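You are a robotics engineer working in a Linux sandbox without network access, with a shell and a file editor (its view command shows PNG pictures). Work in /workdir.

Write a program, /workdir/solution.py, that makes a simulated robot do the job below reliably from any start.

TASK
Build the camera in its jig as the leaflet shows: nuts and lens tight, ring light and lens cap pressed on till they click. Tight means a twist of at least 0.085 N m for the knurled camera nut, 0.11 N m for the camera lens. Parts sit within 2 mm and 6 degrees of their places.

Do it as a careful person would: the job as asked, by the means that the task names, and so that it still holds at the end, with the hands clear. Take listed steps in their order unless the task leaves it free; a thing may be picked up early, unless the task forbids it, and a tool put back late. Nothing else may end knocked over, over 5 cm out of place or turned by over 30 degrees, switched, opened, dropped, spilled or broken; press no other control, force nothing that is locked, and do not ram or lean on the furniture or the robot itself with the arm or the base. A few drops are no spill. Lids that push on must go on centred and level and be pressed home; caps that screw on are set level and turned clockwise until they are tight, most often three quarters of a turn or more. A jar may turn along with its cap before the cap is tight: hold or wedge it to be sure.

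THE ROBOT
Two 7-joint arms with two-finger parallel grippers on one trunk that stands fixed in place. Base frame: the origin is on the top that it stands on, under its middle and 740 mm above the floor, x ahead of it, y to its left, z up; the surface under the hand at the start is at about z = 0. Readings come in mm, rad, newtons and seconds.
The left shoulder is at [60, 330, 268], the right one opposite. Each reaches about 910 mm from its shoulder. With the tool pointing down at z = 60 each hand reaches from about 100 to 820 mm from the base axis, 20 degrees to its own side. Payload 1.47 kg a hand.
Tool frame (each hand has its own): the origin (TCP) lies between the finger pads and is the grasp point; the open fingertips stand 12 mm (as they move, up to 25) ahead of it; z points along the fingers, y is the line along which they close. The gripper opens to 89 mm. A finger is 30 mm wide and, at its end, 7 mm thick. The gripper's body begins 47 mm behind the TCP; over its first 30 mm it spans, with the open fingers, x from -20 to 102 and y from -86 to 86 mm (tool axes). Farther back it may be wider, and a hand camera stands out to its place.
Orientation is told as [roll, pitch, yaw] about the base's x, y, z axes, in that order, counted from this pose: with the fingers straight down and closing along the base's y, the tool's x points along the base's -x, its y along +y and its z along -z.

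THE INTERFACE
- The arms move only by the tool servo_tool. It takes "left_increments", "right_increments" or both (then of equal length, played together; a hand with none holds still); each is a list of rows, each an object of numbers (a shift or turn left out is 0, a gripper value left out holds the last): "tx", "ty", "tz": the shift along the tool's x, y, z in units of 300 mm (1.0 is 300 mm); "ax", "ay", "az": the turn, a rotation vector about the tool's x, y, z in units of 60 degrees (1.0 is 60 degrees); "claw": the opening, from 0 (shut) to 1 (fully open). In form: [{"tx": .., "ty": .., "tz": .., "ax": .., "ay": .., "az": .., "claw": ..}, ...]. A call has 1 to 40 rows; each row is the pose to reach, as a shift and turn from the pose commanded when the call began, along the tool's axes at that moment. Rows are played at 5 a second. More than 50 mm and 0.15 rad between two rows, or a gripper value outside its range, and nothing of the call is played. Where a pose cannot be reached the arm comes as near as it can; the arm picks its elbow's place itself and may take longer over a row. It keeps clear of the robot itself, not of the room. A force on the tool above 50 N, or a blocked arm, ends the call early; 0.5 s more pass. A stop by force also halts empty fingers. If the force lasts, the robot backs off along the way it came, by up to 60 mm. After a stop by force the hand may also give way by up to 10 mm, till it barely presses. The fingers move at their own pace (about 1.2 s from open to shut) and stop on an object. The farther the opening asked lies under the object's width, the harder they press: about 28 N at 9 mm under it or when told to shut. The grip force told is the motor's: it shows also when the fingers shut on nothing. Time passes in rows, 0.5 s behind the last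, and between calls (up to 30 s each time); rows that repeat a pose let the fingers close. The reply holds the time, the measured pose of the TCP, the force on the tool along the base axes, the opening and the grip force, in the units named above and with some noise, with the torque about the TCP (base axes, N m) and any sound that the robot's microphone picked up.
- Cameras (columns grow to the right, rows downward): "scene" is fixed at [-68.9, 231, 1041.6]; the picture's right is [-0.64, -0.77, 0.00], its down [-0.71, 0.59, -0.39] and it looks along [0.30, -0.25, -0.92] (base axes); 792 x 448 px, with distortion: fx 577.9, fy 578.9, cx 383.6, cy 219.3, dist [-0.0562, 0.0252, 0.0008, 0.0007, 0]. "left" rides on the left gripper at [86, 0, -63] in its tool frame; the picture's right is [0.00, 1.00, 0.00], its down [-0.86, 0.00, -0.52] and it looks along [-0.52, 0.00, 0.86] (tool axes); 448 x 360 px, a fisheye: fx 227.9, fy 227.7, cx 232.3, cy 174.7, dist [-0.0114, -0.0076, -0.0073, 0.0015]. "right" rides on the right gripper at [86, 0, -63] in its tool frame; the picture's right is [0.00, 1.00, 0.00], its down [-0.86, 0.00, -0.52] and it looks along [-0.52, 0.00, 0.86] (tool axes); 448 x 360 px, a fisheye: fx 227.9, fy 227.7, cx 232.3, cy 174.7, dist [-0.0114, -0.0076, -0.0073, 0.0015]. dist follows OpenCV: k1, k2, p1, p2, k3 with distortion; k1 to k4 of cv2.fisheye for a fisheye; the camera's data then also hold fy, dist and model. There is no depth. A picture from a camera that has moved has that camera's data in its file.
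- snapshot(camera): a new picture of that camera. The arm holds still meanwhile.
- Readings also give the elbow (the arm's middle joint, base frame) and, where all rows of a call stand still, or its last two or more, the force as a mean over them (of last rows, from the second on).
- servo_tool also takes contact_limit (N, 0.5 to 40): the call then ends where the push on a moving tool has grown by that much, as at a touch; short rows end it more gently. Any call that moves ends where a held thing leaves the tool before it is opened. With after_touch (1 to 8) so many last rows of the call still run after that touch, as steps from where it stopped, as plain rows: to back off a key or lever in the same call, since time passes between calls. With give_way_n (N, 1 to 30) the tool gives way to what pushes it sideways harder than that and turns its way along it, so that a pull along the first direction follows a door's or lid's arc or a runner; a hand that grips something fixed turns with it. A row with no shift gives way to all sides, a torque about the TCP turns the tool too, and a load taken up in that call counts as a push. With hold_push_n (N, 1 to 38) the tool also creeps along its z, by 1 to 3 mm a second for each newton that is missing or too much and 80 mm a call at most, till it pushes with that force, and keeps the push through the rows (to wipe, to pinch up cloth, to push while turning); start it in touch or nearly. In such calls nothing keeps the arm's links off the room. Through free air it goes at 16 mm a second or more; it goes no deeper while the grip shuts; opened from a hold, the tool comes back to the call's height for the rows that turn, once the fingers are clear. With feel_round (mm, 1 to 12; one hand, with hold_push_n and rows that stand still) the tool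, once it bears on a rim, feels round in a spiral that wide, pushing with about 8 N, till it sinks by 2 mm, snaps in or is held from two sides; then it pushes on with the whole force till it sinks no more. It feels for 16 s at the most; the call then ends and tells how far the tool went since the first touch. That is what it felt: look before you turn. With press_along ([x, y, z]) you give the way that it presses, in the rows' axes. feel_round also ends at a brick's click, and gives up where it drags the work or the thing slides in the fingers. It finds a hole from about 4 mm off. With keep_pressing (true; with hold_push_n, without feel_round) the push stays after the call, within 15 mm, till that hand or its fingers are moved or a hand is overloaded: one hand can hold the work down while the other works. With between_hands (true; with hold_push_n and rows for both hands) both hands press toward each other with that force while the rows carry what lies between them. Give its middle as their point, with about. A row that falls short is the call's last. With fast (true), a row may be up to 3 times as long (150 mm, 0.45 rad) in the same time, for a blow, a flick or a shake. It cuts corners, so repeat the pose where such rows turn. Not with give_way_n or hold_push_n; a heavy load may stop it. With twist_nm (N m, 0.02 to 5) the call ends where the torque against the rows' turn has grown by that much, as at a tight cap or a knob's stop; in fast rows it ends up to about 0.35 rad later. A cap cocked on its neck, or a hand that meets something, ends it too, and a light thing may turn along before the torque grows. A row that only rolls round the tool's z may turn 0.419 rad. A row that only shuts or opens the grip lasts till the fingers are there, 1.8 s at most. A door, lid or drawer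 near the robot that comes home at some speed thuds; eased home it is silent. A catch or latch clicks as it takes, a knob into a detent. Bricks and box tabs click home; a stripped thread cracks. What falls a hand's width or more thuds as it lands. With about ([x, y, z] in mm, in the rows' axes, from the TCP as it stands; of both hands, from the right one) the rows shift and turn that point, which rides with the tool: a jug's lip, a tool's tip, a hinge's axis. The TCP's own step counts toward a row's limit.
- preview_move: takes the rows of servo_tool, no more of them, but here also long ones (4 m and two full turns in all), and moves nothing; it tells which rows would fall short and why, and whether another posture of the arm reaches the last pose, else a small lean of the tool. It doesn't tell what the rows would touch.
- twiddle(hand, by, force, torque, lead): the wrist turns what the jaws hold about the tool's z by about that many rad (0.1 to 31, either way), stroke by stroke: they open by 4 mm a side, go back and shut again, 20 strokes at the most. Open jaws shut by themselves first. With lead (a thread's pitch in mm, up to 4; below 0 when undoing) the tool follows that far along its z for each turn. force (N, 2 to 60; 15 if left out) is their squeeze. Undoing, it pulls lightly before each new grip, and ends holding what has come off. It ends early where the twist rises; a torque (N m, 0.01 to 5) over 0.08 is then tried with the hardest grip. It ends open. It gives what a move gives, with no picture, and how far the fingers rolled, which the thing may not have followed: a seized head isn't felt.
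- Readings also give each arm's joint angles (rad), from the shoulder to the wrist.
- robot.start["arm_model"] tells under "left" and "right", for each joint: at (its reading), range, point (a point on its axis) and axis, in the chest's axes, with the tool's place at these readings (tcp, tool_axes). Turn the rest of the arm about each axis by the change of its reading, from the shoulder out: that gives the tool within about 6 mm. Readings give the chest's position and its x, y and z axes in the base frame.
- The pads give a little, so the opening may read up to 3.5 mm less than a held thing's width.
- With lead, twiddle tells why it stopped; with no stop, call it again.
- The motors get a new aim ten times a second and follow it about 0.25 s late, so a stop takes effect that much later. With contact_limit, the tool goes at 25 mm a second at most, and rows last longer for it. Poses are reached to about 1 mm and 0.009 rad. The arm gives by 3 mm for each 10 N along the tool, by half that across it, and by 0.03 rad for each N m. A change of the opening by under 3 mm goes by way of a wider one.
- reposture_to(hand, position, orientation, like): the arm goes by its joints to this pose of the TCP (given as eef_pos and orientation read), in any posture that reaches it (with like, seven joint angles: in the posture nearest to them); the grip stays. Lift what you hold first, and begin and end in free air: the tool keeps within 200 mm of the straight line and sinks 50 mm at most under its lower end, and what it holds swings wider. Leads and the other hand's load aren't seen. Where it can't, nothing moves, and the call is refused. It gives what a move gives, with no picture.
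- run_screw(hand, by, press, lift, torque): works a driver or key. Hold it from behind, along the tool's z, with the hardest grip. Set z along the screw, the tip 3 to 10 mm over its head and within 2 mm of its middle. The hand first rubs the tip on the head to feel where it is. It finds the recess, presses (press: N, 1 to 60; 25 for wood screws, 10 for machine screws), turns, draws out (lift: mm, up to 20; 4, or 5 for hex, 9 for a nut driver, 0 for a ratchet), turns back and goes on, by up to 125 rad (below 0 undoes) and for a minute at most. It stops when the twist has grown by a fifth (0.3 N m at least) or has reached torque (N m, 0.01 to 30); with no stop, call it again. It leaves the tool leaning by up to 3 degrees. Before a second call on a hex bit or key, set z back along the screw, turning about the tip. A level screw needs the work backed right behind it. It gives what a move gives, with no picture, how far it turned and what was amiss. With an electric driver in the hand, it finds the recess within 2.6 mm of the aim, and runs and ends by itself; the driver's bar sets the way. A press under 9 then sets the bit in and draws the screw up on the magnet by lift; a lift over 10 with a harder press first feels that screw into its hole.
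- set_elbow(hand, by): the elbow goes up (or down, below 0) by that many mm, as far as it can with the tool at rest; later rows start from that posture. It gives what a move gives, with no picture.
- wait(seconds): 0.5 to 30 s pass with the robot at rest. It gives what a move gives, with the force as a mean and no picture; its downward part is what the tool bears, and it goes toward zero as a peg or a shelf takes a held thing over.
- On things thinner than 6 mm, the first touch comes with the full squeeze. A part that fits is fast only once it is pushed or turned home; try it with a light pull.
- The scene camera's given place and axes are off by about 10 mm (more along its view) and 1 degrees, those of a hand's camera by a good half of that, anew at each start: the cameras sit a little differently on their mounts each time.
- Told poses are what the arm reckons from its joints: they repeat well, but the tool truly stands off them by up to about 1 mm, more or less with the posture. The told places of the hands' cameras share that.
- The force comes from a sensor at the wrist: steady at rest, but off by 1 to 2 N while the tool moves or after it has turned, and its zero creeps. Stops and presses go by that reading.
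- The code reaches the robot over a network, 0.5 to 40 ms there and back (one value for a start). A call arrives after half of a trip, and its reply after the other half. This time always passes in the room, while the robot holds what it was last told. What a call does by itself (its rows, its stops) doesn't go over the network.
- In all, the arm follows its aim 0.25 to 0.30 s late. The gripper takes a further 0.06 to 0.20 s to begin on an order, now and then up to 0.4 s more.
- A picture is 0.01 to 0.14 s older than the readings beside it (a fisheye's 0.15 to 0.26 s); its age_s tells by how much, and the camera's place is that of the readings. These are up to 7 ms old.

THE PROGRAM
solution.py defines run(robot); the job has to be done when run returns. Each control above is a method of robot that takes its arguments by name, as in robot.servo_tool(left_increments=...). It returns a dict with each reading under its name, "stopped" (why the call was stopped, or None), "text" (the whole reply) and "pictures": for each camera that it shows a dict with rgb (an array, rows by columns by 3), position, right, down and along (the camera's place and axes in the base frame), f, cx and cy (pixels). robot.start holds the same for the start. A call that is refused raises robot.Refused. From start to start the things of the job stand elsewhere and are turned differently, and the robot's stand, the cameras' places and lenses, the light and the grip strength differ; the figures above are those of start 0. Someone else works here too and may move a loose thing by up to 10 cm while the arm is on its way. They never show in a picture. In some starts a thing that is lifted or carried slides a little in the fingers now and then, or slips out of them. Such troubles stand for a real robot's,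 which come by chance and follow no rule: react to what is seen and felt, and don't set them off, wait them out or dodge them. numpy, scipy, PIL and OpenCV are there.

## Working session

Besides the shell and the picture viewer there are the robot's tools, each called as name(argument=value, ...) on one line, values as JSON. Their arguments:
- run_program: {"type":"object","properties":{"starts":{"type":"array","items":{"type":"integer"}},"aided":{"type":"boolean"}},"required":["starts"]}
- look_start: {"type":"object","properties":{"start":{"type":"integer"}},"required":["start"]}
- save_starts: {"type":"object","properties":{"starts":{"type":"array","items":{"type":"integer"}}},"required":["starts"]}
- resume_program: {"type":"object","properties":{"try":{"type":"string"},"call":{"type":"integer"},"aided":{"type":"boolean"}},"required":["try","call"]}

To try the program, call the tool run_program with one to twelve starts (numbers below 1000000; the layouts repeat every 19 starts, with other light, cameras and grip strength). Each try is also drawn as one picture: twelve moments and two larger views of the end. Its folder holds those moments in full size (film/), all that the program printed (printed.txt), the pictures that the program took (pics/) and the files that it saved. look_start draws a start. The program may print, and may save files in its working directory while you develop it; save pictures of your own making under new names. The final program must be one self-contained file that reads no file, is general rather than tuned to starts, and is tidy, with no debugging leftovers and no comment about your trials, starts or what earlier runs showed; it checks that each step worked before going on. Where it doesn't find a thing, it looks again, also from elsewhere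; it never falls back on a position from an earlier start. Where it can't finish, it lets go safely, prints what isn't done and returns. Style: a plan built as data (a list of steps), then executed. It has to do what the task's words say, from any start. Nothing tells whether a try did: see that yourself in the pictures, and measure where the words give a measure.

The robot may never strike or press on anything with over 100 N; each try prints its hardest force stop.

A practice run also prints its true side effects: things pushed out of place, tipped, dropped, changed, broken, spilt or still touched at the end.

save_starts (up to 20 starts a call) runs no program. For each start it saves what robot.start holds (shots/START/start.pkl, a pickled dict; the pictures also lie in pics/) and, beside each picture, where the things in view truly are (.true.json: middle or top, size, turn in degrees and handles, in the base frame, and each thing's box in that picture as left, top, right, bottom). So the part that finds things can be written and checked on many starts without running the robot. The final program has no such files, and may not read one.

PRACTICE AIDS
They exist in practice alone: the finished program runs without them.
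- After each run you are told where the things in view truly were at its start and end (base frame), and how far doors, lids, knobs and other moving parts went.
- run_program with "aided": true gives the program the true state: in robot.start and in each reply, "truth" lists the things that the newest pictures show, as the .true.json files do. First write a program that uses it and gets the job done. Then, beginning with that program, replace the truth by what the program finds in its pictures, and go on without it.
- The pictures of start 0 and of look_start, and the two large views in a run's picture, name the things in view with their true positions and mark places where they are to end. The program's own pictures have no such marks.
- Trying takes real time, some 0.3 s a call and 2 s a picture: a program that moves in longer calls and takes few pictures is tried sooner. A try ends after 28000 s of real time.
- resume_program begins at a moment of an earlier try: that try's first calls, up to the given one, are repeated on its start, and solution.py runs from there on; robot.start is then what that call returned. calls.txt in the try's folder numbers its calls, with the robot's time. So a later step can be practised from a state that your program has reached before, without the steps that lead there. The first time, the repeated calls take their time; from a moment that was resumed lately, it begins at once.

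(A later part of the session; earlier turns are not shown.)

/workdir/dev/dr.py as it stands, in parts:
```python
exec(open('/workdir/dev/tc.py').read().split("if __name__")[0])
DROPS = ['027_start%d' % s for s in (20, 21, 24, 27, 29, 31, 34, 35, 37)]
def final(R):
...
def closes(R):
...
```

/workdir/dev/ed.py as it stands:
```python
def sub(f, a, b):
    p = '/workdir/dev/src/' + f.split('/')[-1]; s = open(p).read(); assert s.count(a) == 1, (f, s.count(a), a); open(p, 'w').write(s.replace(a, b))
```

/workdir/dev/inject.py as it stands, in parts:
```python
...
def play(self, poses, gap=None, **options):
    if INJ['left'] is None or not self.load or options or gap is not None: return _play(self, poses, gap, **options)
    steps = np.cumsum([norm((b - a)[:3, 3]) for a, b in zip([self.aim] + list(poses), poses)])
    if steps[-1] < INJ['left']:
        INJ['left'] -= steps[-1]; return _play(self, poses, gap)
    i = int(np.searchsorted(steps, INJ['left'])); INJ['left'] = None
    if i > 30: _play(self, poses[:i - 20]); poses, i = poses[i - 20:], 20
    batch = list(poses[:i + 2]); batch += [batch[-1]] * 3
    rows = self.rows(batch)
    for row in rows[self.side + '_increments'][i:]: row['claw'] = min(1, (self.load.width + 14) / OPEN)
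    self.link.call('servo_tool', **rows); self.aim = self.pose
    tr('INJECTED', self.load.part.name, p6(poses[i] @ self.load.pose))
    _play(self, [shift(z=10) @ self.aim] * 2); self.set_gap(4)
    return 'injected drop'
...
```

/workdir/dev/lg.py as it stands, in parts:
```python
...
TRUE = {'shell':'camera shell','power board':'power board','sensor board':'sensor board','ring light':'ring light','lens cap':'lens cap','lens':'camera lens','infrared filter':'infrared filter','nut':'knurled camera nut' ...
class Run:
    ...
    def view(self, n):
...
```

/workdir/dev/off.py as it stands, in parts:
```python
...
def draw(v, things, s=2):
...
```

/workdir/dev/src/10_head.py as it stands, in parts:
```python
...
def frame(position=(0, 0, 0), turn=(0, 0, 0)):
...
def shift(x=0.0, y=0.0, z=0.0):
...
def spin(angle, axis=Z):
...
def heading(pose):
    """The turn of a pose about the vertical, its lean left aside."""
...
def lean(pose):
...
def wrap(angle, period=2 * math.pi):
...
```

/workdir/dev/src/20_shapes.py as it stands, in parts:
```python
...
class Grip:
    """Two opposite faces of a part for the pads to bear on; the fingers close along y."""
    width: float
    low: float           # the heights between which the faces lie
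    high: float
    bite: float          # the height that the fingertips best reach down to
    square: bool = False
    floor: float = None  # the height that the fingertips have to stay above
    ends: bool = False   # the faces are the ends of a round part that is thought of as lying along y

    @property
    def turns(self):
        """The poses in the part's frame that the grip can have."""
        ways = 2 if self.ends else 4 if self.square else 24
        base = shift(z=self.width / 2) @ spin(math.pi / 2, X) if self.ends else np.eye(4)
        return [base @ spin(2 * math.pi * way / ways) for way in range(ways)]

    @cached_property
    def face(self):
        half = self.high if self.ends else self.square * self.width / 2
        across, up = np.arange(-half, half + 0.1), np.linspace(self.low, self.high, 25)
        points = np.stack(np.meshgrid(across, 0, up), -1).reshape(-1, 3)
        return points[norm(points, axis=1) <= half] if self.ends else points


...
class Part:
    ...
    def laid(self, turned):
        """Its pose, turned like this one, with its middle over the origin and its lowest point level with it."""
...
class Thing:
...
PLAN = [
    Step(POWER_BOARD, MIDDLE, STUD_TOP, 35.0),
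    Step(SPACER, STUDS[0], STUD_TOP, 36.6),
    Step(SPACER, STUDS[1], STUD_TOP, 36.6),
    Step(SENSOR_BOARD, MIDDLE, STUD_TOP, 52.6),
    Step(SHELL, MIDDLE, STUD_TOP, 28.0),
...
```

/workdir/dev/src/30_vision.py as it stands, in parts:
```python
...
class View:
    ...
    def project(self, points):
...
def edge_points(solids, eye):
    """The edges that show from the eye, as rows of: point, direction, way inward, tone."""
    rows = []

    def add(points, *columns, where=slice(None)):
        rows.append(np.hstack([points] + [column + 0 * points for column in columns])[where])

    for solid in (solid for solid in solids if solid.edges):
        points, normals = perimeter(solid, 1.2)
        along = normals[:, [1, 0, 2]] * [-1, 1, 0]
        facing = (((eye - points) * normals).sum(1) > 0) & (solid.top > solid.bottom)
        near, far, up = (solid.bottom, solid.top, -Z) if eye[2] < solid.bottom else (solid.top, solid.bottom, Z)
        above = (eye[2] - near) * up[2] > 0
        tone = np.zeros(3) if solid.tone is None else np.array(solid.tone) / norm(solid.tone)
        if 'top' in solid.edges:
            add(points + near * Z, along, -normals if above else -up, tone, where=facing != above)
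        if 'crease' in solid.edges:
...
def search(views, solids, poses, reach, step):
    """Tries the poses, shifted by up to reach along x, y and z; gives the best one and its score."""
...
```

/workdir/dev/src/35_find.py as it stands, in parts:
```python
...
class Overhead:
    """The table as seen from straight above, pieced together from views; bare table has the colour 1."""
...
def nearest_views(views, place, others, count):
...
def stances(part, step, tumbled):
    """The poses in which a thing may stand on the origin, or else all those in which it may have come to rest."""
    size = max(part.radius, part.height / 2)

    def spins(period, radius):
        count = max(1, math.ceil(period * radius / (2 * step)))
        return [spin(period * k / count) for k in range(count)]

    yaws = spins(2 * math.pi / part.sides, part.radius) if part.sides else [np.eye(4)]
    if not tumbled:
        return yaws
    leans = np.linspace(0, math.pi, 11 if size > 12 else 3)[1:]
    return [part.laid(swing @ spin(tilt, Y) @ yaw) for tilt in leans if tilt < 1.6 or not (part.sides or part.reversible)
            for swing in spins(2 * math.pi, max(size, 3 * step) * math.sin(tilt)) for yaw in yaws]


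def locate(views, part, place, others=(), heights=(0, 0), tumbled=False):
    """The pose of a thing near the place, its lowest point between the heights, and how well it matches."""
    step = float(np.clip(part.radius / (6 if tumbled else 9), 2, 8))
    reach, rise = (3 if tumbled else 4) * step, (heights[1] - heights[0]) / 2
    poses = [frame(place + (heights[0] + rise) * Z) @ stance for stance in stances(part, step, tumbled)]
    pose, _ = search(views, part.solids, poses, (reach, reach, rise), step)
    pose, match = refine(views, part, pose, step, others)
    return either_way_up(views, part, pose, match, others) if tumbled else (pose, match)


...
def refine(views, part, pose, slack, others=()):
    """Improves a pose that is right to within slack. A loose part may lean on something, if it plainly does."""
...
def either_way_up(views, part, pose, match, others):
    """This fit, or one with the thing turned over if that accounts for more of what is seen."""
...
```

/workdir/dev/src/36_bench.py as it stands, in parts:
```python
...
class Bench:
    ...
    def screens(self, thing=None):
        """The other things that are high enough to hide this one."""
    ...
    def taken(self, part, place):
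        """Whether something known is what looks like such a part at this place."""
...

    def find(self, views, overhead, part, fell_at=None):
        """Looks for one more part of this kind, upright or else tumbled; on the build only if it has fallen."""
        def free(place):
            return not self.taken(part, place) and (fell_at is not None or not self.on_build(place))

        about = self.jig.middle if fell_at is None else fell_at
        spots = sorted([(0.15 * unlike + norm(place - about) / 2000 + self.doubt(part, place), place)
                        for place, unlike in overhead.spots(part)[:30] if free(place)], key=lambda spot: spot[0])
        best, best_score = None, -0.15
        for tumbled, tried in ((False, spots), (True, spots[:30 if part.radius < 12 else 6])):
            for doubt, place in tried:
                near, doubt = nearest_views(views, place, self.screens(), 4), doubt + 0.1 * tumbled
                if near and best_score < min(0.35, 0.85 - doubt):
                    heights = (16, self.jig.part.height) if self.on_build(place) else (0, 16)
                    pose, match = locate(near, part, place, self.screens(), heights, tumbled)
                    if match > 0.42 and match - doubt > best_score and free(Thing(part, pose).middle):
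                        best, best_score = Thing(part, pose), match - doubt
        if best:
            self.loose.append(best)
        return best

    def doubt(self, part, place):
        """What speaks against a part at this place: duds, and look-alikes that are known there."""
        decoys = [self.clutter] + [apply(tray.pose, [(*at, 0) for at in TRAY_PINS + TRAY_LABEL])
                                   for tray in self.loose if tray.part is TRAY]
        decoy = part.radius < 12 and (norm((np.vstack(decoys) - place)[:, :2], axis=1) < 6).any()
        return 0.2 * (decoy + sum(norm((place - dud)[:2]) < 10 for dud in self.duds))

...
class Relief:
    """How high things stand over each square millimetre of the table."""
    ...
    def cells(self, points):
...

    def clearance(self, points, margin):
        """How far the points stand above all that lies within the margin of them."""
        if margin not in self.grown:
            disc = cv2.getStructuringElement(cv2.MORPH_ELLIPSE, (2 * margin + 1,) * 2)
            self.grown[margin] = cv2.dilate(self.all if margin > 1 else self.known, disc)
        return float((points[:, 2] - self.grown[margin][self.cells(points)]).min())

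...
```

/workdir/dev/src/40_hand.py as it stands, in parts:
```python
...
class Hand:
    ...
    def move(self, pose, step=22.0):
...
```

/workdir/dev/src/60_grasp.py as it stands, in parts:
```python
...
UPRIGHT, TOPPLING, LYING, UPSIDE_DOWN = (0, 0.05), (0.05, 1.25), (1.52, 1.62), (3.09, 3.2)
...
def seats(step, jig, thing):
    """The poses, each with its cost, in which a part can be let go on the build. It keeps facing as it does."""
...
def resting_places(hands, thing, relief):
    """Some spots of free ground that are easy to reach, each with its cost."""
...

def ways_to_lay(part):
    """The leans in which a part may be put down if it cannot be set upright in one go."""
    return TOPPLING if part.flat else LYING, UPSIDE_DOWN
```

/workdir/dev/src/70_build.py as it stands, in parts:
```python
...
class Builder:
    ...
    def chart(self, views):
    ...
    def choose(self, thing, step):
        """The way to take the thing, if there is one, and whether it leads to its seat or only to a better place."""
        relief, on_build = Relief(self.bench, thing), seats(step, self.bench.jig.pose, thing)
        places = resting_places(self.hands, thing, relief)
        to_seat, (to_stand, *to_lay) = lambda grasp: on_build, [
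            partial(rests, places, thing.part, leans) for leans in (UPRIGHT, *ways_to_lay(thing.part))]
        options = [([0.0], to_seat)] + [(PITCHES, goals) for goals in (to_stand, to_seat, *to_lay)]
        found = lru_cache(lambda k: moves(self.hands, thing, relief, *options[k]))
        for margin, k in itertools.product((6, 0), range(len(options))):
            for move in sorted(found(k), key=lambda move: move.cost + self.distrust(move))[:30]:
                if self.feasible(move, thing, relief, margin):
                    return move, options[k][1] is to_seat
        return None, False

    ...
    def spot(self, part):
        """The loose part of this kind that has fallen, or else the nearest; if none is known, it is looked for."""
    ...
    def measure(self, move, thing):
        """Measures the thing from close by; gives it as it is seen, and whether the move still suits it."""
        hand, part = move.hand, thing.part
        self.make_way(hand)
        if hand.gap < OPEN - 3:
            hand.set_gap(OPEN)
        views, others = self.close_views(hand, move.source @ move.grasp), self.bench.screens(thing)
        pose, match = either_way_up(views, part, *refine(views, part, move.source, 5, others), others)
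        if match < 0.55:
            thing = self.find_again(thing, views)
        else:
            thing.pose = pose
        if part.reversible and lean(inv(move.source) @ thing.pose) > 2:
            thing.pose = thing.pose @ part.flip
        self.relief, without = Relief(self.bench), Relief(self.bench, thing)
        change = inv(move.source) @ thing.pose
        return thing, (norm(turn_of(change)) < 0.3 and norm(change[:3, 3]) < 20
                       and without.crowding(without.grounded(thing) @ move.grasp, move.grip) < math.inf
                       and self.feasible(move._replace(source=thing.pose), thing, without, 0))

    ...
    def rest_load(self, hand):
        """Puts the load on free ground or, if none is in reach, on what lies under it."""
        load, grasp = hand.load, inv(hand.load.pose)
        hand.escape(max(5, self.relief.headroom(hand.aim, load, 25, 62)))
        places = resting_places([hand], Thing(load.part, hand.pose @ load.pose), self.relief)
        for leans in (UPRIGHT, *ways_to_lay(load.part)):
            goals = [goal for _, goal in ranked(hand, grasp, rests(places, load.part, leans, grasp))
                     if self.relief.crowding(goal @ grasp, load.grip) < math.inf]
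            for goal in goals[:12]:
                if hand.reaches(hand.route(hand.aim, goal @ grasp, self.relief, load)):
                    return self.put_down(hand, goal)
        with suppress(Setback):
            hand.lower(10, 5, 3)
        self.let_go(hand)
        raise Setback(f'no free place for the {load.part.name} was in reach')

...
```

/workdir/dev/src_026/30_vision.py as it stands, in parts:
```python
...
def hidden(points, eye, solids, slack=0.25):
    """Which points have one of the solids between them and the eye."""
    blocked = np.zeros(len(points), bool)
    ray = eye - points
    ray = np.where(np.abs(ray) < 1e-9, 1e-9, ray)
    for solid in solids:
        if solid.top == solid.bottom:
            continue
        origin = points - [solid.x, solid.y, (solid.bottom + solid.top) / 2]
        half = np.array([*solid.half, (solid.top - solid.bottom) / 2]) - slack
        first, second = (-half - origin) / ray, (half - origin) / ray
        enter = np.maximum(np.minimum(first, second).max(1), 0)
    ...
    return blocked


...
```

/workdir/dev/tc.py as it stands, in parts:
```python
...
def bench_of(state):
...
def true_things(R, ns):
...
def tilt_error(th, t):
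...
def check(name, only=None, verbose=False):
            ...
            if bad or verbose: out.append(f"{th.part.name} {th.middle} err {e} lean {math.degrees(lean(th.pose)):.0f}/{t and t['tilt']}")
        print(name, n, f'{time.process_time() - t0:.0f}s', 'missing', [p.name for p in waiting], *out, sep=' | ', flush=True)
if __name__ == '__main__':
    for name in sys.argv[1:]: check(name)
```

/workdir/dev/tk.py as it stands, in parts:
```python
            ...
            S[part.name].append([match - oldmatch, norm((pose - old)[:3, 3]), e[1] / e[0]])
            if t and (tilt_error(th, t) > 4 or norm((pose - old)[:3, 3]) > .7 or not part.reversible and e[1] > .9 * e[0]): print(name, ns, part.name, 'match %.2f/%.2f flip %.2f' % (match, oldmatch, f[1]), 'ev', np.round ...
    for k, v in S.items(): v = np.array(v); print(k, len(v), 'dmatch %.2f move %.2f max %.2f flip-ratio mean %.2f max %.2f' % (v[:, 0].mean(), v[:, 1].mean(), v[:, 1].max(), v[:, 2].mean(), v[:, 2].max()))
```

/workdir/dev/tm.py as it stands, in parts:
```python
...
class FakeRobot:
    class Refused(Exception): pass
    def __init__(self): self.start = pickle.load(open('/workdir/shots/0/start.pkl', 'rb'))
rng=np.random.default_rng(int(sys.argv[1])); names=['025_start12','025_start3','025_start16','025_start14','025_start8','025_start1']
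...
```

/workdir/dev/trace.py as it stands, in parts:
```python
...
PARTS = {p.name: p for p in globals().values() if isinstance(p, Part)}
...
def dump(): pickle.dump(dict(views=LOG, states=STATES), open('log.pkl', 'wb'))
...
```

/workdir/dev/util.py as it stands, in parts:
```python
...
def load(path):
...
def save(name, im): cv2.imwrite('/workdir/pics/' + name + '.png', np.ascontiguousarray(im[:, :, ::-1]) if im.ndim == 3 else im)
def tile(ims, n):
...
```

```bash
cd /workdir/dev; cat > tmp.py <<'EOF'
from ed import sub
sub('36_bench.py', '''    def find(self, views, overhead, part, fell_at=None):
        """Looks for one more part of this kind, upright or else tumbled; on the build only if it has fallen."""
        def free(place):
            return not self.taken(part, place) and (fell_at is not None or not self.on_build(place))

        about = self.jig.middle if fell_at is None else fell_at
        spots = sorted([(0.15 * unlike + norm(place - about) / 2000 + self.doubt(part, place), place)
                        for place, unlike in overhead.spots(part)[:30] if free(place)], key=lambda spot: spot[0])
        best, best_score = None, -0.15
        for tumbled, tried in ((False, spots), (True, spots[:30 if part.radius < 12 else 6])):
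            for doubt, place in tried:
                near, doubt = nearest_views(views, place, self.screens(), 4), doubt + 0.1 * tumbled
                if near and best_score < min(0.35, 0.85 - doubt):
                    heights = (16, self.jig.part.height) if self.on_build(place) else (0, 16)
                    pose, match = locate(near, part, place, self.screens(), heights, tumbled)
                    if match > 0.42 and match - doubt > best_score and free(Thing(part, pose).middle):
                        best, best_score = Thing(part, pose), match - doubt
''', '''    def find(self, views, overhead, part, last_seen=None):
        """Looks for one more such part, upright or else tumbled: round where it was last seen, or all over the table."""
        def possible(place):
            likely = not self.on_build(place) if last_seen is None else norm((place - last_seen)[:2]) < 140
            return likely and not self.taken(part, place)

        spots, about, spread = overhead.spots(part), self.jig.middle, 2000
        if last_seen is not None:
            spots, about, spread = [(last_seen * [1, 1, 0], 1.5), *spots], last_seen, 800
        spots = sorted([(0.15 * unlike + norm((place - about)[:2]) / spread + self.doubt(part, place), place)
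                        for place, unlike in spots if possible(place)][:25], key=lambda spot: spot[0])
        best, best_score = None, -0.15
        for tumbled, tried in ((False, spots), (True, spots[:25 if part.radius < 12 else 6])):
            for doubt, place in tried:
                doubt += 0.12 * tumbled
                near = best_score < min(0.35, 0.85 - doubt) and nearest_views(views, place, self.screens(), 4)
                if near:
                    heights = (16, self.jig.part.height) if self.on_build(place) else (0, 16)
                    pose, match = locate(near, part, place, self.screens(), heights, tumbled)
                    if match > 0.42 and match - doubt > best_score and possible(Thing(part, pose).middle):
                        best, best_score = Thing(part, pose), match - doubt
''')
sub('35_find.py', '''    leans = np.linspace(0, math.pi, 11 if size > 12 else 3)[1:]
    return [part.laid(swing @ spin(tilt, Y) @ yaw) for tilt in leans if tilt < 1.6 or not (part.sides or part.reversible)
            for swing in spins(2 * math.pi, max(size, 3 * step) * math.sin(tilt)) for yaw in yaws]
''', '''    leans = [tilt for tilt in np.linspace(0, math.pi, 11 if size > 12 else 3)[1:]
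             if (tilt < 1.6 or not (part.sides or part.reversible)) and (math.sin(tilt) < 0.7 or not part.flat)]
    return [part.laid(swing @ spin(tilt, Y) @ yaw)
            for tilt in leans for swing in spins(2 * math.pi, max(size, 3 * step) * math.sin(tilt)) for yaw in yaws]
''')
sub('20_shapes.py', '''    @cached_property
    def points(self):''', '''    def likened(self, pose, other):
        """Of the poses in which it looks as it does in this one, that which is turned most nearly like the other."""
        if self.reversible and lean(inv(other) @ pose) > math.pi / 2:
            pose = pose @ self.flip
        turn = heading(inv(pose) @ other)
        return pose @ spin(turn - wrap(turn, 2 * math.pi / self.sides) if self.sides else turn)

    @cached_property
    def points(self):''')
sub('70_build.py', '''        if part.reversible and lean(inv(move.source) @ thing.pose) > 2:
            thing.pose = thing.pose @ part.flip
''', '''        thing.pose = part.likened(thing.pose, move.source)
''')
sub('70_build.py', '''        relief, on_build = Relief(self.bench, thing), seats(step, self.bench.jig.pose, thing)
        places = resting_places(self.hands, thing, relief)
        to_seat, (to_stand, *to_lay) = lambda grasp: on_build, [
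            partial(rests, places, thing.part, leans) for leans in (UPRIGHT, *ways_to_lay(thing.part))]
''', '''        def to_seat(_):
            return on_build

        relief, on_build = Relief(self.bench, thing), seats(step, self.bench.jig.pose, thing)
        places = resting_places(self.hands, thing, relief)
        to_stand, *to_lay = [partial(rests, places, thing.part, leans) for leans in ways_to_rest(thing.part)]
''')
sub('70_build.py', "for leans in (UPRIGHT, *ways_to_lay(load.part)):", "for leans in ways_to_rest(load.part):")
sub('60_grasp.py', '''def ways_to_lay(part):
    """The leans in which a part may be put down if it cannot be set upright in one go."""
    return TOPPLING if part.flat else LYING, UPSIDE_DOWN
''', '''def ways_to_rest(part):
    """The leans in which a part may be put down, the best first."""
    return UPRIGHT, TOPPLING if part.flat else LYING, UPSIDE_DOWN
''')
EOF
python tmp.py; sed -i 's/self.load.width/self.load.grip.width/' inject.py
cat > tp.py <<'EOF'
# offline: close find + plan on the drop experiment's end states; the other things are put on the chart from the truth-checked chart
exec(open('/workdir/dev/dr.py').read())
class FakeRobot:
    class Refused(Exception): pass
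    def __init__(self): self.start = pickle.load(open('/workdir/shots/0/start.pkl', 'rb'))
def err(th, T):
    t = min([t for t in T if t['name'] == TRUE[th.part.name]], key=lambda t: norm(t['centre'] - th.middle), default=None)
    if not t: return 'no truth', None
    e = th.middle - t['centre']; bad = norm(e) > 4 or tilt_error(th, t) > 9
    return ('BAD ' + str(e.round()) if bad else '') + f" {math.degrees(lean(th.pose)):.0f}/{t['tilt']}", t
def describe(b, th):
    step = next(s for s in PLAN if s.part is th.part); t0 = time.process_time()
    m, direct = b.choose(th, step); dt = f'{time.process_time() - t0:.0f}s'
    return 'NONE ' + dt if m is None else f"{'seat' if direct else 'rest%.0f' % math.degrees(lean(m.goal))} c{m.cost:.1f} g{th.part.grips.index(m.grip)} {dt}"
def end_builder(name):
    R = Run('027_start' + name); ns = final(R); k = max(R.log['states']); st = R.log['states'][k]; T = true_things(R, ns)
    b = Builder(FakeRobot()); b.feasible = lambda *a: True; b.bench = bench_of(st)
    b.bench.built = [Thing(s.part, b.bench.jig.pose @ shift(*s.at, s.seat)) for s in PLAN[:k]]
    return R, ns, st, T, b
if __name__ == '__main__':
  for name in sys.argv[1:]:
    R, ns, st, T, b = end_builder(name); t0 = time.process_time()
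    waiting = [PARTS[p] for p in st['waiting']]; b.bench.chart([R.view(n) for n in ns], waiting)
    out = []
    for th in [t for t in b.bench.loose if t.part.grips]:
        waiting.remove(th.part); e, t = err(th, T)
        if 'BAD' in e: out.append(th.part.name + ' ' + e)
    print('==', name, f'{time.process_time() - t0:.0f}s', 'missing', [p.name for p in waiting], out, flush=True)
    for nm, c, cs in closes(R):
        part = next(p for p in PARTS.values() if TRUE.get(p.name) == nm)
        if part.name not in st['waiting']: continue
        V = [R.view(n) for n in cs]; t0 = time.process_time()
        olds = sorted([t for t in b.bench.loose if t.part is part and ('BAD' in err(t, T)[0] or norm(t.middle - c) < 25)], key=lambda t: norm(t.middle - c))
        if olds: b.bench.loose.remove(olds[0])
        th = b.bench.find(V, Overhead(V, b.bench.robot), part, c + [18, -15, 60])
        if not th: print('  ', part.name, 'NOT FOUND', c - b.bench.jig.pose[:3, 3], cs); continue
        others = b.bench.screens(th); th.pose, m = either_way_up(V, part, *refine(V, part, th.pose, 5, others), others)
        print('  ', part.name, err(th, T)[0], 'm%.2f' % m, f'{time.process_time() - t0:.0f}s', cs[0], flush=True)
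    pickle.dump(([(t.part.name, t.pose) for t in b.bench.loose], b.bench.clutter), open(f'/workdir/dev/end_{name}.pkl', 'wb'))
EOF
export OMP_NUM_THREADS=1 OPENBLAS_NUM_THREADS=1
(python tp.py 20 21 24 27 37 > o1.txt 2>&1 &) ; timeout 570 python tp.py 29 31 34 35 > o2.txt 2>&1; cat o1.txt o2.txt
```

```text
== 20 88s missing ['lens cap'] ['front plate BAD [-12. -35.  -5.] 0/11', 'nut BAD [1. 1. 9.] 0/90']
   sensor board  8/8 m0.68 2s 477
   shell  18/18 m0.90 2s 482
   front plate NOT FOUND [  6.08 103.74  14.  ] [487, 489]
   infrared filter  0/0 m0.80 1s 493
   nut  90/90 m0.56 2s 498
   lens NOT FOUND [ -49.92 -160.26   22.  ] [503, 505]
   lens cap NOT FOUND [-14.92 -61.26  22.  ] [509, 511]
== 21 78s missing ['sensor board', 'lens'] []
   sensor board NOT FOUND [-1.01 54.39 22.  ] [453, 455]
   front plate  10/10 m0.93 2s 459
   infrared filter  0/0 m0.74 2s 465
   nut  0/180 m0.73 1s 470
   lens NOT FOUND [-80.01 -90.61  17.  ] [475, 477]
== 24 25s missing [] ['infrared filter BAD [ 88. 456. -16.] 90/0', 'nut BAD [-93. 246. -22.] 18/0']
   shell  4/4 m0.80 1s 475
   front plate  6/6 m0.90 2s 481
   infrared filter  0/0 m0.76 1s 489
   nut NOT FOUND [-10.   -63.17  24.  ] [495, 497]
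   lens  98/99 m0.78 4s 500
== 27 20s missing [] ['front plate BAD [-1.  0. -4.] 4/0', 'lens BAD [-17.  -6.  -4.] 124/99']
   shell  8/7 m0.81 1s 471
   ring light  17/17 m0.77 1s 477
   lens cap  9/9 m0.83 1s 482
== 37 23s missing ['nut', 'lens'] []
   shell  17/17 m0.82 1s 469
   front plate  19/19 m0.85 2s 474
   infrared filter  90/90 m0.68 2s 480
   lens NOT FOUND [-14.7 -59.2  41. ] [486, 488]
   lens cap  20/20 m0.91 1s 492
== 29 67s missing ['sensor board'] ['nut BAD [1. 0. 2.] 0/90', 'spacer BAD [3. 1. 2.] 24/90', 'spacer BAD [ 1. -1. -1.] 33/90']
   power board  4/4 m0.66 1s 406
   spacer BAD [ 2. -2. -6.] 90/90 m0.25 4s 412
   spacer  90/90 m0.67 2s 418
   shell BAD [ 3.  4. -0.] 5/5 m0.74 1s 423
   front plate  7/7 m0.90 2s 429
   nut  90/90 m0.49 2s 434
== 31 74s missing [] ['sensor board BAD [ 1.  1. -1.] 0/166', 'lens cap BAD [ -7. -28.  -3.] 0/0', 'nut BAD [1. 0. 2.] 0/90']
   sensor board BAD [ 1.  0. -3.] 180/166 m0.67 5s 418
   shell  14/14 m0.81 2s 423
   front plate  9/8 m0.93 2s 429
   infrared filter  90/90 m0.73 5s 434
   nut  90/90 m0.60 3s 439
   lens  180/180 m0.97 4s 444
== 34 127s missing ['power board', 'sensor board'] ['nut BAD [-106.  157.  -35.] 0/0']
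   power board NOT FOUND [38.97 38.74 30.  ] [432, 434]
   spacer  90/90 m0.24 2s 438
   sensor board NOT FOUND [29.97 88.74 10.  ] [443, 445]
   shell  11/10 m0.78 1s 448
   front plate  16/16 m0.92 2s 453
   infrared filter  90/90 m0.71 2s 459
   nut NOT FOUND [-4.03 -0.26 39.  ] [464, 466]
   lens  90/99 m0.35 7s 469
   ring light  23/23 m0.86 1s 474
== 35 15s missing [] ['lens cap BAD [ 0.  0. -1.] 0/180', 'nut BAD [-1.  1.  1.] 0/90']
   nut  90/90 m0.60 2s 470
   lens NOT FOUND [-13.68 -79.41  25.  ] [476, 478]
   ring light  19/19 m0.77 2s 481
   lens cap BAD [-0. -0.  0.] 0/180 m0.82 2s 487
```

```bash
cd /workdir/dev; cat > tq.py <<'EOF'
# debug the near search: tq.py RUN:firstview ...
exec(open('/workdir/dev/tp.py').read().split("if __name__")[0])
_loc = locate; CUR = {}
def locate(views, part, place, others=(), heights=(0, 0), tumbled=False):
    t0 = time.process_time(); r = _loc(views, part, place, others, heights, tumbled); th = Thing(part, r[0])
    if norm((place - CUR['c'])[:2]) < 35 or r[1] > .42: print('      off', (place - CUR['c'])[:2].round(), 'T' if tumbled else 'U', 'm %.2f' % r[1], 'err', (th.middle - CUR['c']).round(), 'lean %.0f' % math.degrees(lean(r[0])), len(views))
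    return r
ims = []
for arg in sys.argv[1:]:
    name, n0 = arg.split(':'); R, ns, st, T, b = end_builder(name)
    nm, c, cs = next(x for x in closes(R) if x[2][0] == int(n0)); CUR['c'] = c
    part = next(p for p in PARTS.values() if TRUE.get(p.name) == nm); V = [R.view(n) for n in cs]
    L, b.bench.clutter = pickle.load(open(f'/workdir/dev/end_{name}.pkl', 'rb')); b.bench.loose = [Thing(PARTS[n], p) for n, p in L]
    b.bench.loose = [t for t in b.bench.loose if not (t.part is part and ('BAD' in err(t, T)[0] or norm(t.middle - c) < 25))]
    t = min(T, key=lambda t: norm(t['centre'] - c)); print(arg, nm, c - b.bench.jig.pose[:3, 3], 'tilt', t['tilt'], 'taken', b.bench.taken(part, c), 'built', len(b.bench.built))
    th = b.bench.find(V, Overhead(V, b.bench.robot), part, c + [18, -15, 60])
    for v in V:
        im = draw(v, [(part.solids, th.pose)] if th else [], 2); u = (v.project(c) * 2).astype(int); u = np.clip(u, 120, [896 - 120, 720 - 120]); ims.append(im[u[1] - 120:u[1] + 120, u[0] - 120:u[0] + 120])
save('a', tile(ims, 6))
EOF
export OMP_NUM_THREADS=1; timeout 570 python tq.py 20:503 20:509 21:453 21:475 24:495 37:486 34:432 34:443 34:464 35:476 34:469 29:412
```

```text
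20:503 camera lens [ -49.92 -160.26   22.  ] tilt 99 taken False built 3
      off [-9. 10.] U m 0.23 err [-8.  7. -1.] lean 8 2
      off [ 18. -15.] U m 0.10 err [ 8. -6.  1.] lean 20 2
      off [-9. 10.] T m 0.30 err [-8.  8. -1.] lean 124 2
      off [ 18. -15.] T m 0.25 err [  7. -12.   0.] lean 90 2
20:509 lens cap [-14.92 -61.26  22.  ] tilt 0 taken False built 3
21:453 sensor board [-1.01 54.39 22.  ] tilt 10 taken False built 3
21:475 camera lens [-80.01 -90.61  17.  ] tilt 99 taken False built 3
      off [11. -9.] U m 0.14 err [  3. -14.  21.] lean 0 2
      off [ 18. -15.] U m 0.12 err [20. -6. 16.] lean 0 2
      off [-1. -9.] U m 0.14 err [  3. -14.  21.] lean 0 2
      off [-21.   1.] U m 0.19 err [-10.  -6.   5.] lean 13 2
      off [11. -9.] T m 0.27 err [-22.   2.   2.] lean 90 2
      off [ 18. -15.] T m 0.23 err [11. -4. -2.] lean 144 2
      off [-1. -9.] T m 0.27 err [-13.  -1.   4.] lean 121 2
      off [-21.   1.] T m 0.27 err [-16.   1.   2.] lean 113 2
24:495 knurled camera nut [-10.   -63.17  24.  ] tilt 0 taken False built 4
      off [ 18. -15.] U m 0.56 err [  6. -26. -13.] lean 0 2
      off [ 18. -15.] T m 0.22 err [ 10. -23.  -4.] lean 90 2
37:486 camera lens [-14.7 -59.2  41. ] tilt 0 taken False built 4
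      off [ 18. -15.] U m 0.25 err [ 10. -12.   1.] lean 17 2
      off [ 18. -15.] T m 0.24 err [-8. 13. -5.] lean 90 2
34:432 power board [38.97 38.74 30.  ] tilt 20 taken False built 0
      off [ 18. -15.] U m 0.16 err [ 25. -19.  -4.] lean 0 2
      off [ 18. -15.] T m 0.19 err [ -4. -13. -17.] lean 134 2
34:443 sensor board [29.97 88.74 10.  ] tilt 18 taken True built 0
      off [ 18. -15.] U m 0.21 err [  5. -27.  -3.] lean 0 2
      off [ 18. -15.] T m 0.29 err [3. 1. 6.] lean 180 2
34:464 knurled camera nut [-4.03 -0.26 39.  ] tilt 0 taken False built 0
35:476 camera lens [-13.68 -79.41  25.  ] tilt 66 taken False built 4
      off [ 18. -15.] U m 0.15 err [ 16. -24.  13.] lean 0 2
      off [  1. -17.] U m 0.17 err [  2. -14.   4.] lean 0 2
      off [ 18. -15.] T m 0.28 err [-9. -7.  9.] lean 93 2
      off [  1. -17.] T m 0.33 err [  1. -15.   0.] lean 154 2
34:469 camera lens [   7.97 -182.26   22.  ] tilt 99 taken False built 0
      off [ 18. -15.] U m 0.09 err [ 7. -7.  1.] lean 0 2
      off [-3. 14.] U m 0.17 err [-2. 10.  4.] lean 0 2
      off [ -5. -10.] U m 0.15 err [ -3. -12.  11.] lean 18 2
      off [ 18. -15.] T m 0.22 err [ 4. -4.  0.] lean 121 2
      off [-3. 14.] T m 0.24 err [-3. 10. -1.] lean 123 2
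      off [ -5. -10.] T m 0.64 err [-0. -0. -1.] lean 99 2
29:412 board spacer [24.   92.83  6.  ] tilt 90 taken False built 0
      off [5. 1.] U m 0.20 err [ 5.  1. -0.] lean 0 2
      off [ 18. -15.] U m 0.08 err [ 22. -21.   3.] lean 0 2
      off [-15. -23.] U m 0.08 err [-17. -19.   4.] lean 0 2
      off [ 15. -23.] U m 0.08 err [ 22. -21.   3.] lean 0 2
      off [5. 1.] T m 0.44 err [-0. -2. -0.] lean 90 2
      off [ 18. -15.] T m 0.15 err [ 21. -23.   5.] lean 90 2
      off [-15. -23.] T m 0.06 err [-19. -23.   3.] lean 90 2
      off [ 15. -23.] T m 0.10 err [ 21. -24.   2.] lean 90 2
```

View /workdir/pics/a.png

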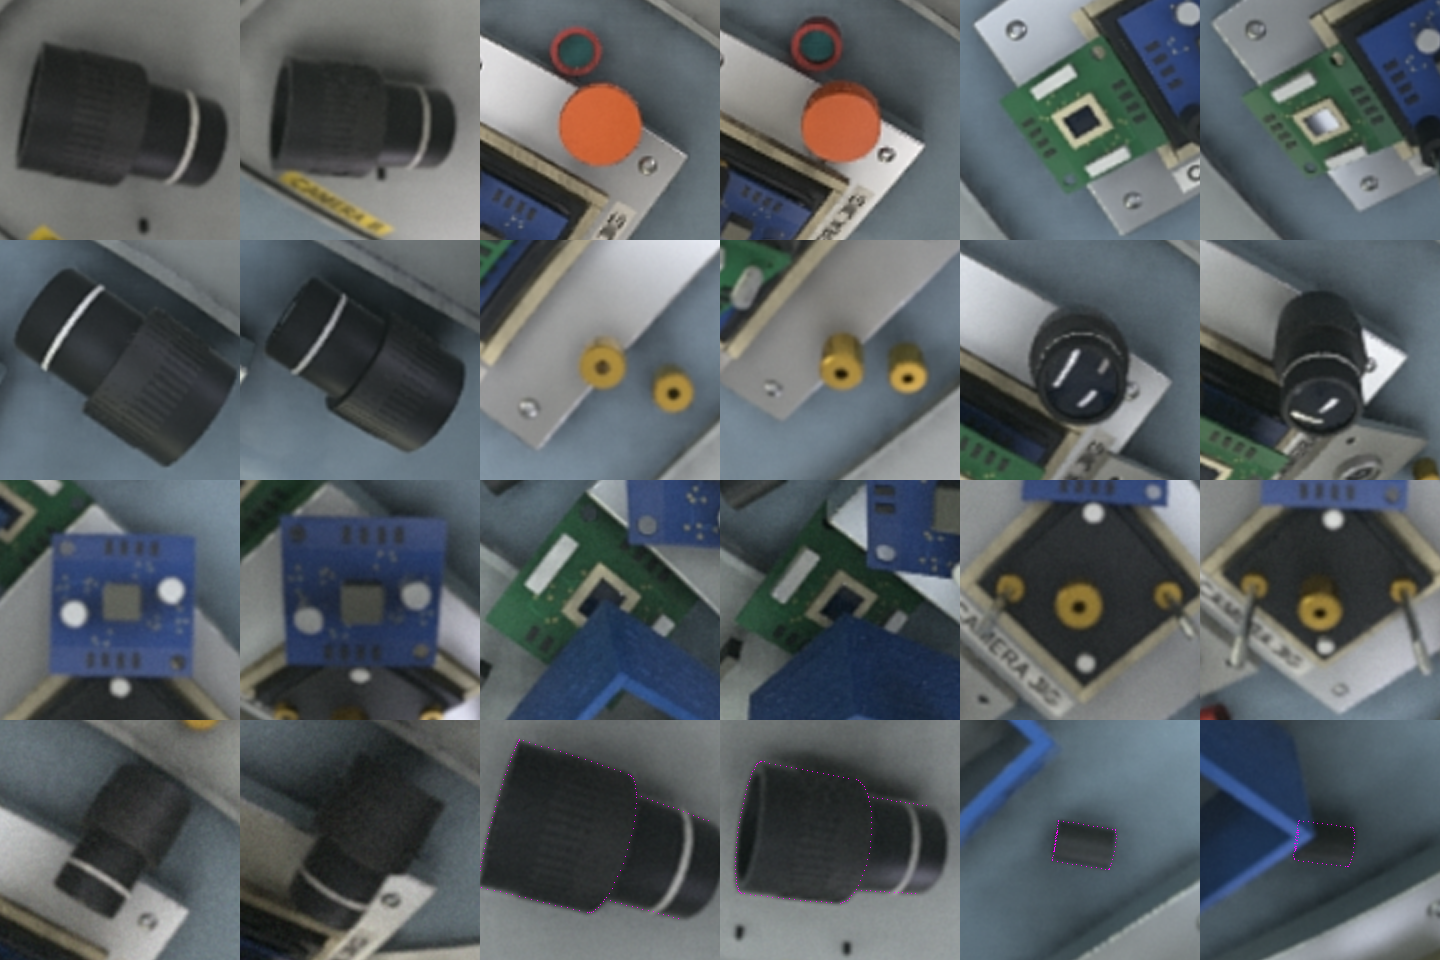

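```bash
cd /workdir/dev; cat > tmp.py <<'EOF'
import re, glob, numpy as np
for f in sorted(glob.glob('/workdir/runs/02[3-7]_*/trace.txt')):
    L = open(f).read().split('\n'); step = ''; pick = None; jig = None; inj = False; holding = False
    for i, l in enumerate(L):
        m = re.search(r'<calibrate \(\[.*?\] \[([^\]]*)\]', l)
        if m: jig = np.array(m[1].split(), float)[:2]
        if 'STEP' in l: step = l.split('STEP')[1]
        m = re.search(r'\.servo \w \d+ .*?\[([^\]]*)\] \[', l)
        if m:
            pos = np.array(m[1].split(), float)
            g = re.search(r'gap ([\d.]+) ([\d.]+)', l)
            if not holding and float(g[2]) > 10 and float(g[1]) > 5: holding, pick = True, pos
            if 'left the tool' in l and holding and not any('INJECTED' in x for x in L[i:i+3]):
                print(f.split('/')[-2], step, 'd', (pos - pick).round(), 'from jig', (pos[:2] - jig).round() if jig is not None else '')
            if float(g[2]) < 5: holding = False
EOF
python tmp.py
```

```text
023_start7  3 <sensor board(0, 0)> d [ 0.  0. 15.] from jig [ 69. 153.]
023_start7  4 <shell(0, 0)> d [  2. -10. 103.] from jig [ 67. 332.]
025_start10  0 <power board(0, 0)> d [ 0. -1. 62.] from jig [ 65. 265.]
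025_start10  4 <shell(0, 0)> d [  44. -218.   97.] from jig [-1. 49.]
025_start10  4 <shell(0, 0)> d [ 192. -367.   78.] from jig [ 197. -266.]
025_start12  4 <shell(0, 0)> d [  1. -18.  98.] from jig [ -2. 205.]
025_start12  8 <infrared filter(0, 0)> d [ -3. 134. 102.] from jig [ 46. -75.]
025_start16  4 <shell(0, 0)> d [144. 112.  72.] from jig [-42. 287.]
025_start16  5 <front plate(0, 0)> d [  5.   2. 103.] from jig [-138.  -21.]
026_start10  4 <shell(0, 0)> d [  44. -150.   86.] from jig [ -0. 119.]
026_start10  5 <front plate(0, 0)> d [ 42. 157.  97.] from jig [-27. -44.]
026_start10  6 <nut(19, -19)> d [149. -96.  95.] from jig [-27. -42.]
026_start12  10 <ring light(0, 0)> d [-80. 269. 124.] from jig [ 22. -92.]
026_start14  1 <spacer(19, -19)> d [ -7. -88.  62.] from jig [ 97. 238.]
026_start14  5 <front plate(0, 0)> d [  7. 198.  80.] from jig [  61. -149.]
026_start14  10 <ring light(0, 0)> d [ 69. 319. 143.] from jig [-35. -45.]
026_start15  0 <power board(0, 0)> d [ -38. -140.   88.] from jig [13. 93.]
026_start18  9 <lens(0, 0)> d [-42. 101. 104.] from jig [-25. -42.]
026_start26  2 <spacer(-19, 19)> d [ -25. -249.  103.] from jig [-43.  62.]
026_start26  4 <shell(0, 0)> d [   1. -149.   61.] from jig [ 66. 192.]
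027_start25  3 <sensor board(0, 0)> d [-113. -162.   90.] from jig [-51.  -1.]
027_start27  3 <sensor board(0, 0)> d [ 2.  1. 15.] from jig [  78. -136.]
027_start37  2 <spacer(-19, 19)> d [131.  76.  12.] from jig [  7. 386.]
```

```bash
cd /workdir/dev; cat > tmp.py <<'EOF'
from ed import sub
sub('20_shapes.py', '''    @property
    def flat(self):''', '''    @property
    def size(self):
        return max(self.radius, self.height / 2)

    @property
    def flat(self):''')
sub('35_find.py', '''    size = max(part.radius, part.height / 2)

    def spins''', '''    def spins''')
sub('35_find.py', "11 if size > 12 else 3)", "11 if part.size > 12 else 3)")
sub('35_find.py', '''    return [part.laid(swing @ spin(tilt, Y) @ yaw)
            for tilt in leans for swing in spins(2 * math.pi, max(size, 3 * step) * math.sin(tilt)) for yaw in yaws]
''', '''    return [part.laid(swing @ spin(tilt, Y) @ yaw) for tilt in leans
            for swing in spins(2 * math.pi, max(part.size, 3 * step) * math.sin(tilt)) for yaw in yaws]


def scope(part):
    """How far from a place a thing is looked for in one go."""
    return max(8, part.size / 2)
''')
sub('35_find.py', '''    step = float(np.clip(part.radius / (6 if tumbled else 9), 2, 8))
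    reach, rise = (3 if tumbled else 4) * step, (heights[1] - heights[0]) / 2
    poses = [frame(place + (heights[0] + rise) * Z) @ stance for stance in stances(part, step, tumbled)]
    pose, _ = search(views, part.solids, poses, (reach, reach, rise), step)
''', '''    step, rise = scope(part) / (3 if tumbled and part.size > 12 else 4), (heights[1] - heights[0]) / 2
    poses = [frame(place + (heights[0] + rise) * Z) @ stance for stance in stances(part, step, tumbled)]
    pose, score = search(views, part.solids, poses, (scope(part) + 0.1, scope(part) + 0.1, rise), step)
    SC.append(score)
''')
sub('35_find.py', "def scope(part):", "SC = []\ndef scope(part):")
sub('30_vision.py', '''    for solid in (solid for solid in solids if solid.edges):
        points, normals''', '''    for solid in solids:
        if not solid.edges or solid.top == solid.bottom and abs(eye[2] - solid.top) < 0.3 * norm(eye[:2]):
            continue
        points, normals''')
s = open('src/36_bench.py').read()
a, b = s.index('    def find(self'), s.index('    def doubt(self')
s = s[:a] + '''    def possible(self, part, place, last_seen):
        """Whether the part that is looked for may be at this place; only one that has fallen may be on the build."""
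        likely = not self.on_build(place) if last_seen is None else norm((place - last_seen)[:2]) < 140
        return likely and not self.taken(part, place)

    def leads(self, overhead, part, last_seen):
        """Where to look for the part, and whether for a tumbled one, each with its doubt; the likeliest first."""
        spots = [spot for spot in overhead.spots(part) if self.possible(part, spot[0], last_seen)]
        about, spread, most = self.jig.middle, 2000, 25 if part.radius < 12 else 6
        tries = [(*spot, False) for spot in spots[:25]] + [(*spot, True) for spot in spots[:most]]
        if last_seen is not None:
            about, spread = last_seen, 600
            grid = [2.25 * scope(part) * np.array([x, y, 0]) for x, y in itertools.product(range(-4, 5), repeat=2)]
            tries += [(last_seen * [1, 1, 0] + offset, 1.5, tumbled)
                      for offset in grid if norm(offset) < 80 for tumbled in (False, True)]
        return sorted([(0.15 * unlike + 0.1 * tumbled + norm((place - about)[:2]) / spread + self.doubt(part, place),
                        place, tumbled) for place, unlike, tumbled in tries], key=lambda lead: lead[0])

    def find(self, views, overhead, part, last_seen=None):
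        """Looks for one more such part, round where it was last seen or else all over the table."""
        relief, best, best_score = Relief(self), None, -0.15
        for doubt, place, tumbled in self.leads(overhead, part, last_seen):
            low, high = relief.levels(place, scope(part) + 0.7 * part.radius)
            near = best_score < min(0.35, 0.85 - doubt) and nearest_views(views, place + high * Z, self.screens(), 4)
            if near:
                pose, match = locate(near, part, place, self.screens(), (low, max(high, 16)), tumbled)
                thing = Thing(part, pose)
                if match > 0.42 and match - doubt > best_score and self.possible(part, thing.middle, last_seen):
                    best, best_score = thing, match - doubt
        if best:
            self.loose.append(best)
        return best

''' + s[b:]
s = s.replace('''    def clearance(self''', '''    def levels(self, place, reach):
        """The least and the greatest height round a place."""
        steps = np.arange(-reach, reach, 1.5)
        heights = self.known[self.cells(place[:2] + np.stack(np.meshgrid(steps, steps), -1).reshape(-1, 2))]
        return heights.min(), heights.max()

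    def clearance(self''')
open('src/36_bench.py', 'w').write(s)
EOF
python tmp.py
cat > tq.py <<'EOF'
# near search on the drop experiment's close views: tq.py RUN[:firstview] ...
exec(open('/workdir/dev/tp.py').read().split("if __name__")[0])
import os
_loc = locate; CUR = {}; ROWS = []
def locate(views, part, place, others=(), heights=(0, 0), tumbled=False):
    t0 = time.process_time(); r = _loc(views, part, place, others, heights, tumbled); th = Thing(part, r[0])
    ROWS.append((part.name, tumbled, SC[-1] if 'SC' in globals() else 0, r[1], norm(th.middle - CUR['c']), time.process_time() - t0))
    if os.environ.get('V') and (norm((place - CUR['c'])[:2]) < 25 or r[1] > .42): print('      off', (place - CUR['c'])[:2].round(), 'T' if tumbled else 'U', 'sc %.2f m %.2f' % ROWS[-1][2:4], 'err', (th.middle - CUR['c']).round(), 'lean %.0f' % math.degrees(lean(r[0])), len(views), np.round(heights))
    return r
ims = []; rng = np.random.default_rng(1)
for arg in sys.argv[1:]:
  name, *n0 = arg.split(':'); R, ns, st, T, b = end_builder(name)
  for nm, c, cs in closes(R):
    part = next(p for p in PARTS.values() if TRUE.get(p.name) == nm); CUR['c'] = c
    if n0 and cs[0] != int(n0[0]) or part.name not in st['waiting']: continue
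    V = [R.view(n) for n in cs]; t0 = time.process_time(); k0 = len(ROWS)
    L, b.bench.clutter = pickle.load(open(f'/workdir/dev/end_{name}.pkl', 'rb')); b.bench.loose = [Thing(PARTS[n], p) for n, p in L]
    b.bench.loose = [t for t in b.bench.loose if not (t.part.grips and 'BAD' in err(t, T)[0] and norm(t.middle - err(t, T)[1]['centre']) > 8 or t.part is part and norm(t.middle - c) < 25)]
    a = cs[0] * 1.7; th = b.bench.find(V, Overhead(V, b.bench.robot), part, c + [25 * math.cos(a), 25 * math.sin(a), 60])
    rows = ROWS[k0:]; wrong = max([r[3] for r in rows if r[4] > 8], default=0); right = max([r[3] for r in rows if r[4] <= 8], default=0)
    print(f'{name}:{cs[0]}', part.name, err(th, T)[0] if th else 'NOT FOUND', 'right %.2f wrong %.2f' % (right, wrong), len(rows), f'{time.process_time() - t0:.0f}s', flush=True)
    for v in V:
        im = draw(v, [(part.solids, th.pose)] if th else [], 2); u = (v.project(c) * 2).astype(int); u = np.clip(u, 120, [896 - 120, 720 - 120]); ims.append(im[u[1] - 120:u[1] + 120, u[0] - 120:u[0] + 120])
  pickle.dump(ROWS, open('/tmp/rows_%s.pkl' % sys.argv[1].replace(':', '_'), 'wb'))
save('a', tile(ims, 6))
EOF
export OMP_NUM_THREADS=1 OPENBLAS_NUM_THREADS=1
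(python tq.py 20 21 24 27 37 > o1.txt 2>&1 &) ; timeout 570 python tq.py 29 31 34 35 > o2.txt 2>&1; cat o1.txt o2.txt
```

```text
20:477 sensor board  8/8 right 0.69 wrong 0.00 1 2s
20:482 shell  18/18 right 0.91 wrong 0.00 1 1s
20:487 front plate BAD [-74.  34.  15.] 145/11 right 0.58 wrong 0.62 49 81s
20:493 infrared filter  0/0 right 0.78 wrong 0.00 1 1s
20:498 nut BAD [-17.  40.   2.] 19/90 right 0.57 wrong 0.59 124 37s
20:503 lens  99/99 right 0.65 wrong 0.22 11 5s
20:509 lens cap  0/0 right 0.93 wrong 0.00 1 1s
21:453 sensor board  10/10 right 0.70 wrong 0.31 6 6s
21:459 front plate  10/10 right 0.93 wrong 0.00 1 1s
21:465 infrared filter  0/0 right 0.74 wrong 0.47 7 4s
21:470 nut  0/180 right 0.74 wrong 0.00 1 1s
21:475 lens NOT FOUND right 0.20 wrong 0.37 58 54s
24:475 shell  4/4 right 0.80 wrong 0.00 1 1s
24:481 front plate  6/6 right 0.90 wrong 0.17 2 2s
24:489 infrared filter  0/0 right 0.77 wrong 0.00 1 1s
24:495 nut  0/0 right 0.76 wrong 0.94 63 20s
24:500 lens  98/99 right 0.78 wrong 0.20 11 4s
27:471 shell  8/7 right 0.81 wrong 0.00 1 1s
27:477 ring light  17/17 right 0.77 wrong 0.00 1 1s
27:482 lens cap  9/9 right 0.83 wrong 0.00 1 1s
37:469 shell  17/17 right 0.82 wrong 0.00 1 1s
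37:474 front plate  19/19 right 0.85 wrong 0.00 1 1s
37:480 infrared filter  90/90 right 0.69 wrong 0.32 124 49s
37:486 lens  0/0 right 0.66 wrong 0.00 1 1s
37:492 lens cap  20/20 right 0.91 wrong 0.27 6 3s
29:406 power board  4/4 right 0.65 wrong 0.00 1 2s
29:412 spacer BAD [-50.  30.  15.] 0/90 right 0.20 wrong 0.62 8 2s
29:418 spacer  90/90 right 0.71 wrong 0.20 2 1s
29:423 shell BAD [ 3.  4. -0.] 5/5 right 0.74 wrong 0.00 1 1s
29:429 front plate  7/7 right 0.90 wrong 0.00 1 1s
29:434 nut  90/90 right 0.56 wrong 0.39 123 39s
31:418 sensor board BAD [ 1.  0. -3.] 180/166 right 0.67 wrong 0.30 11 7s
31:423 shell  14/14 right 0.63 wrong 0.00 1 1s
31:429 front plate  9/8 right 0.93 wrong 0.00 1 1s
31:434 infrared filter  90/90 right 0.72 wrong 0.45 67 21s
31:439 nut  90/90 right 0.65 wrong 0.25 117 35s
31:444 lens BAD [-0.  0. 21.] 0/180 right 0.00 wrong 0.62 1 1s
34:432 power board  19/20 right 0.76 wrong 0.00 1 1s
34:438 spacer  90/90 right 0.95 wrong 0.30 4 2s
34:443 sensor board NOT FOUND right 0.78 wrong 0.35 52 103s
34:448 shell  11/10 right 0.79 wrong 0.00 1 1s
34:453 front plate  16/16 right 0.91 wrong 0.00 1 1s
34:459 infrared filter  90/90 right 0.80 wrong 0.28 31 9s
34:464 nut  0/0 right 0.82 wrong 0.47 106 36s
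34:469 lens  99/99 right 0.65 wrong 1.00 54 42s
34:474 ring light  23/23 right 0.87 wrong 0.00 1 1s
35:470 nut  90/90 right 0.65 wrong 0.63 3 1s
35:476 lens  65/66 right 0.52 wrong 0.53 58 50s
35:481 ring light  19/19 right 0.78 wrong 0.00 1 1s
35:487 lens cap BAD [-0. -0.  0.] 0/180 right 0.83 wrong 0.08 4 2s
```

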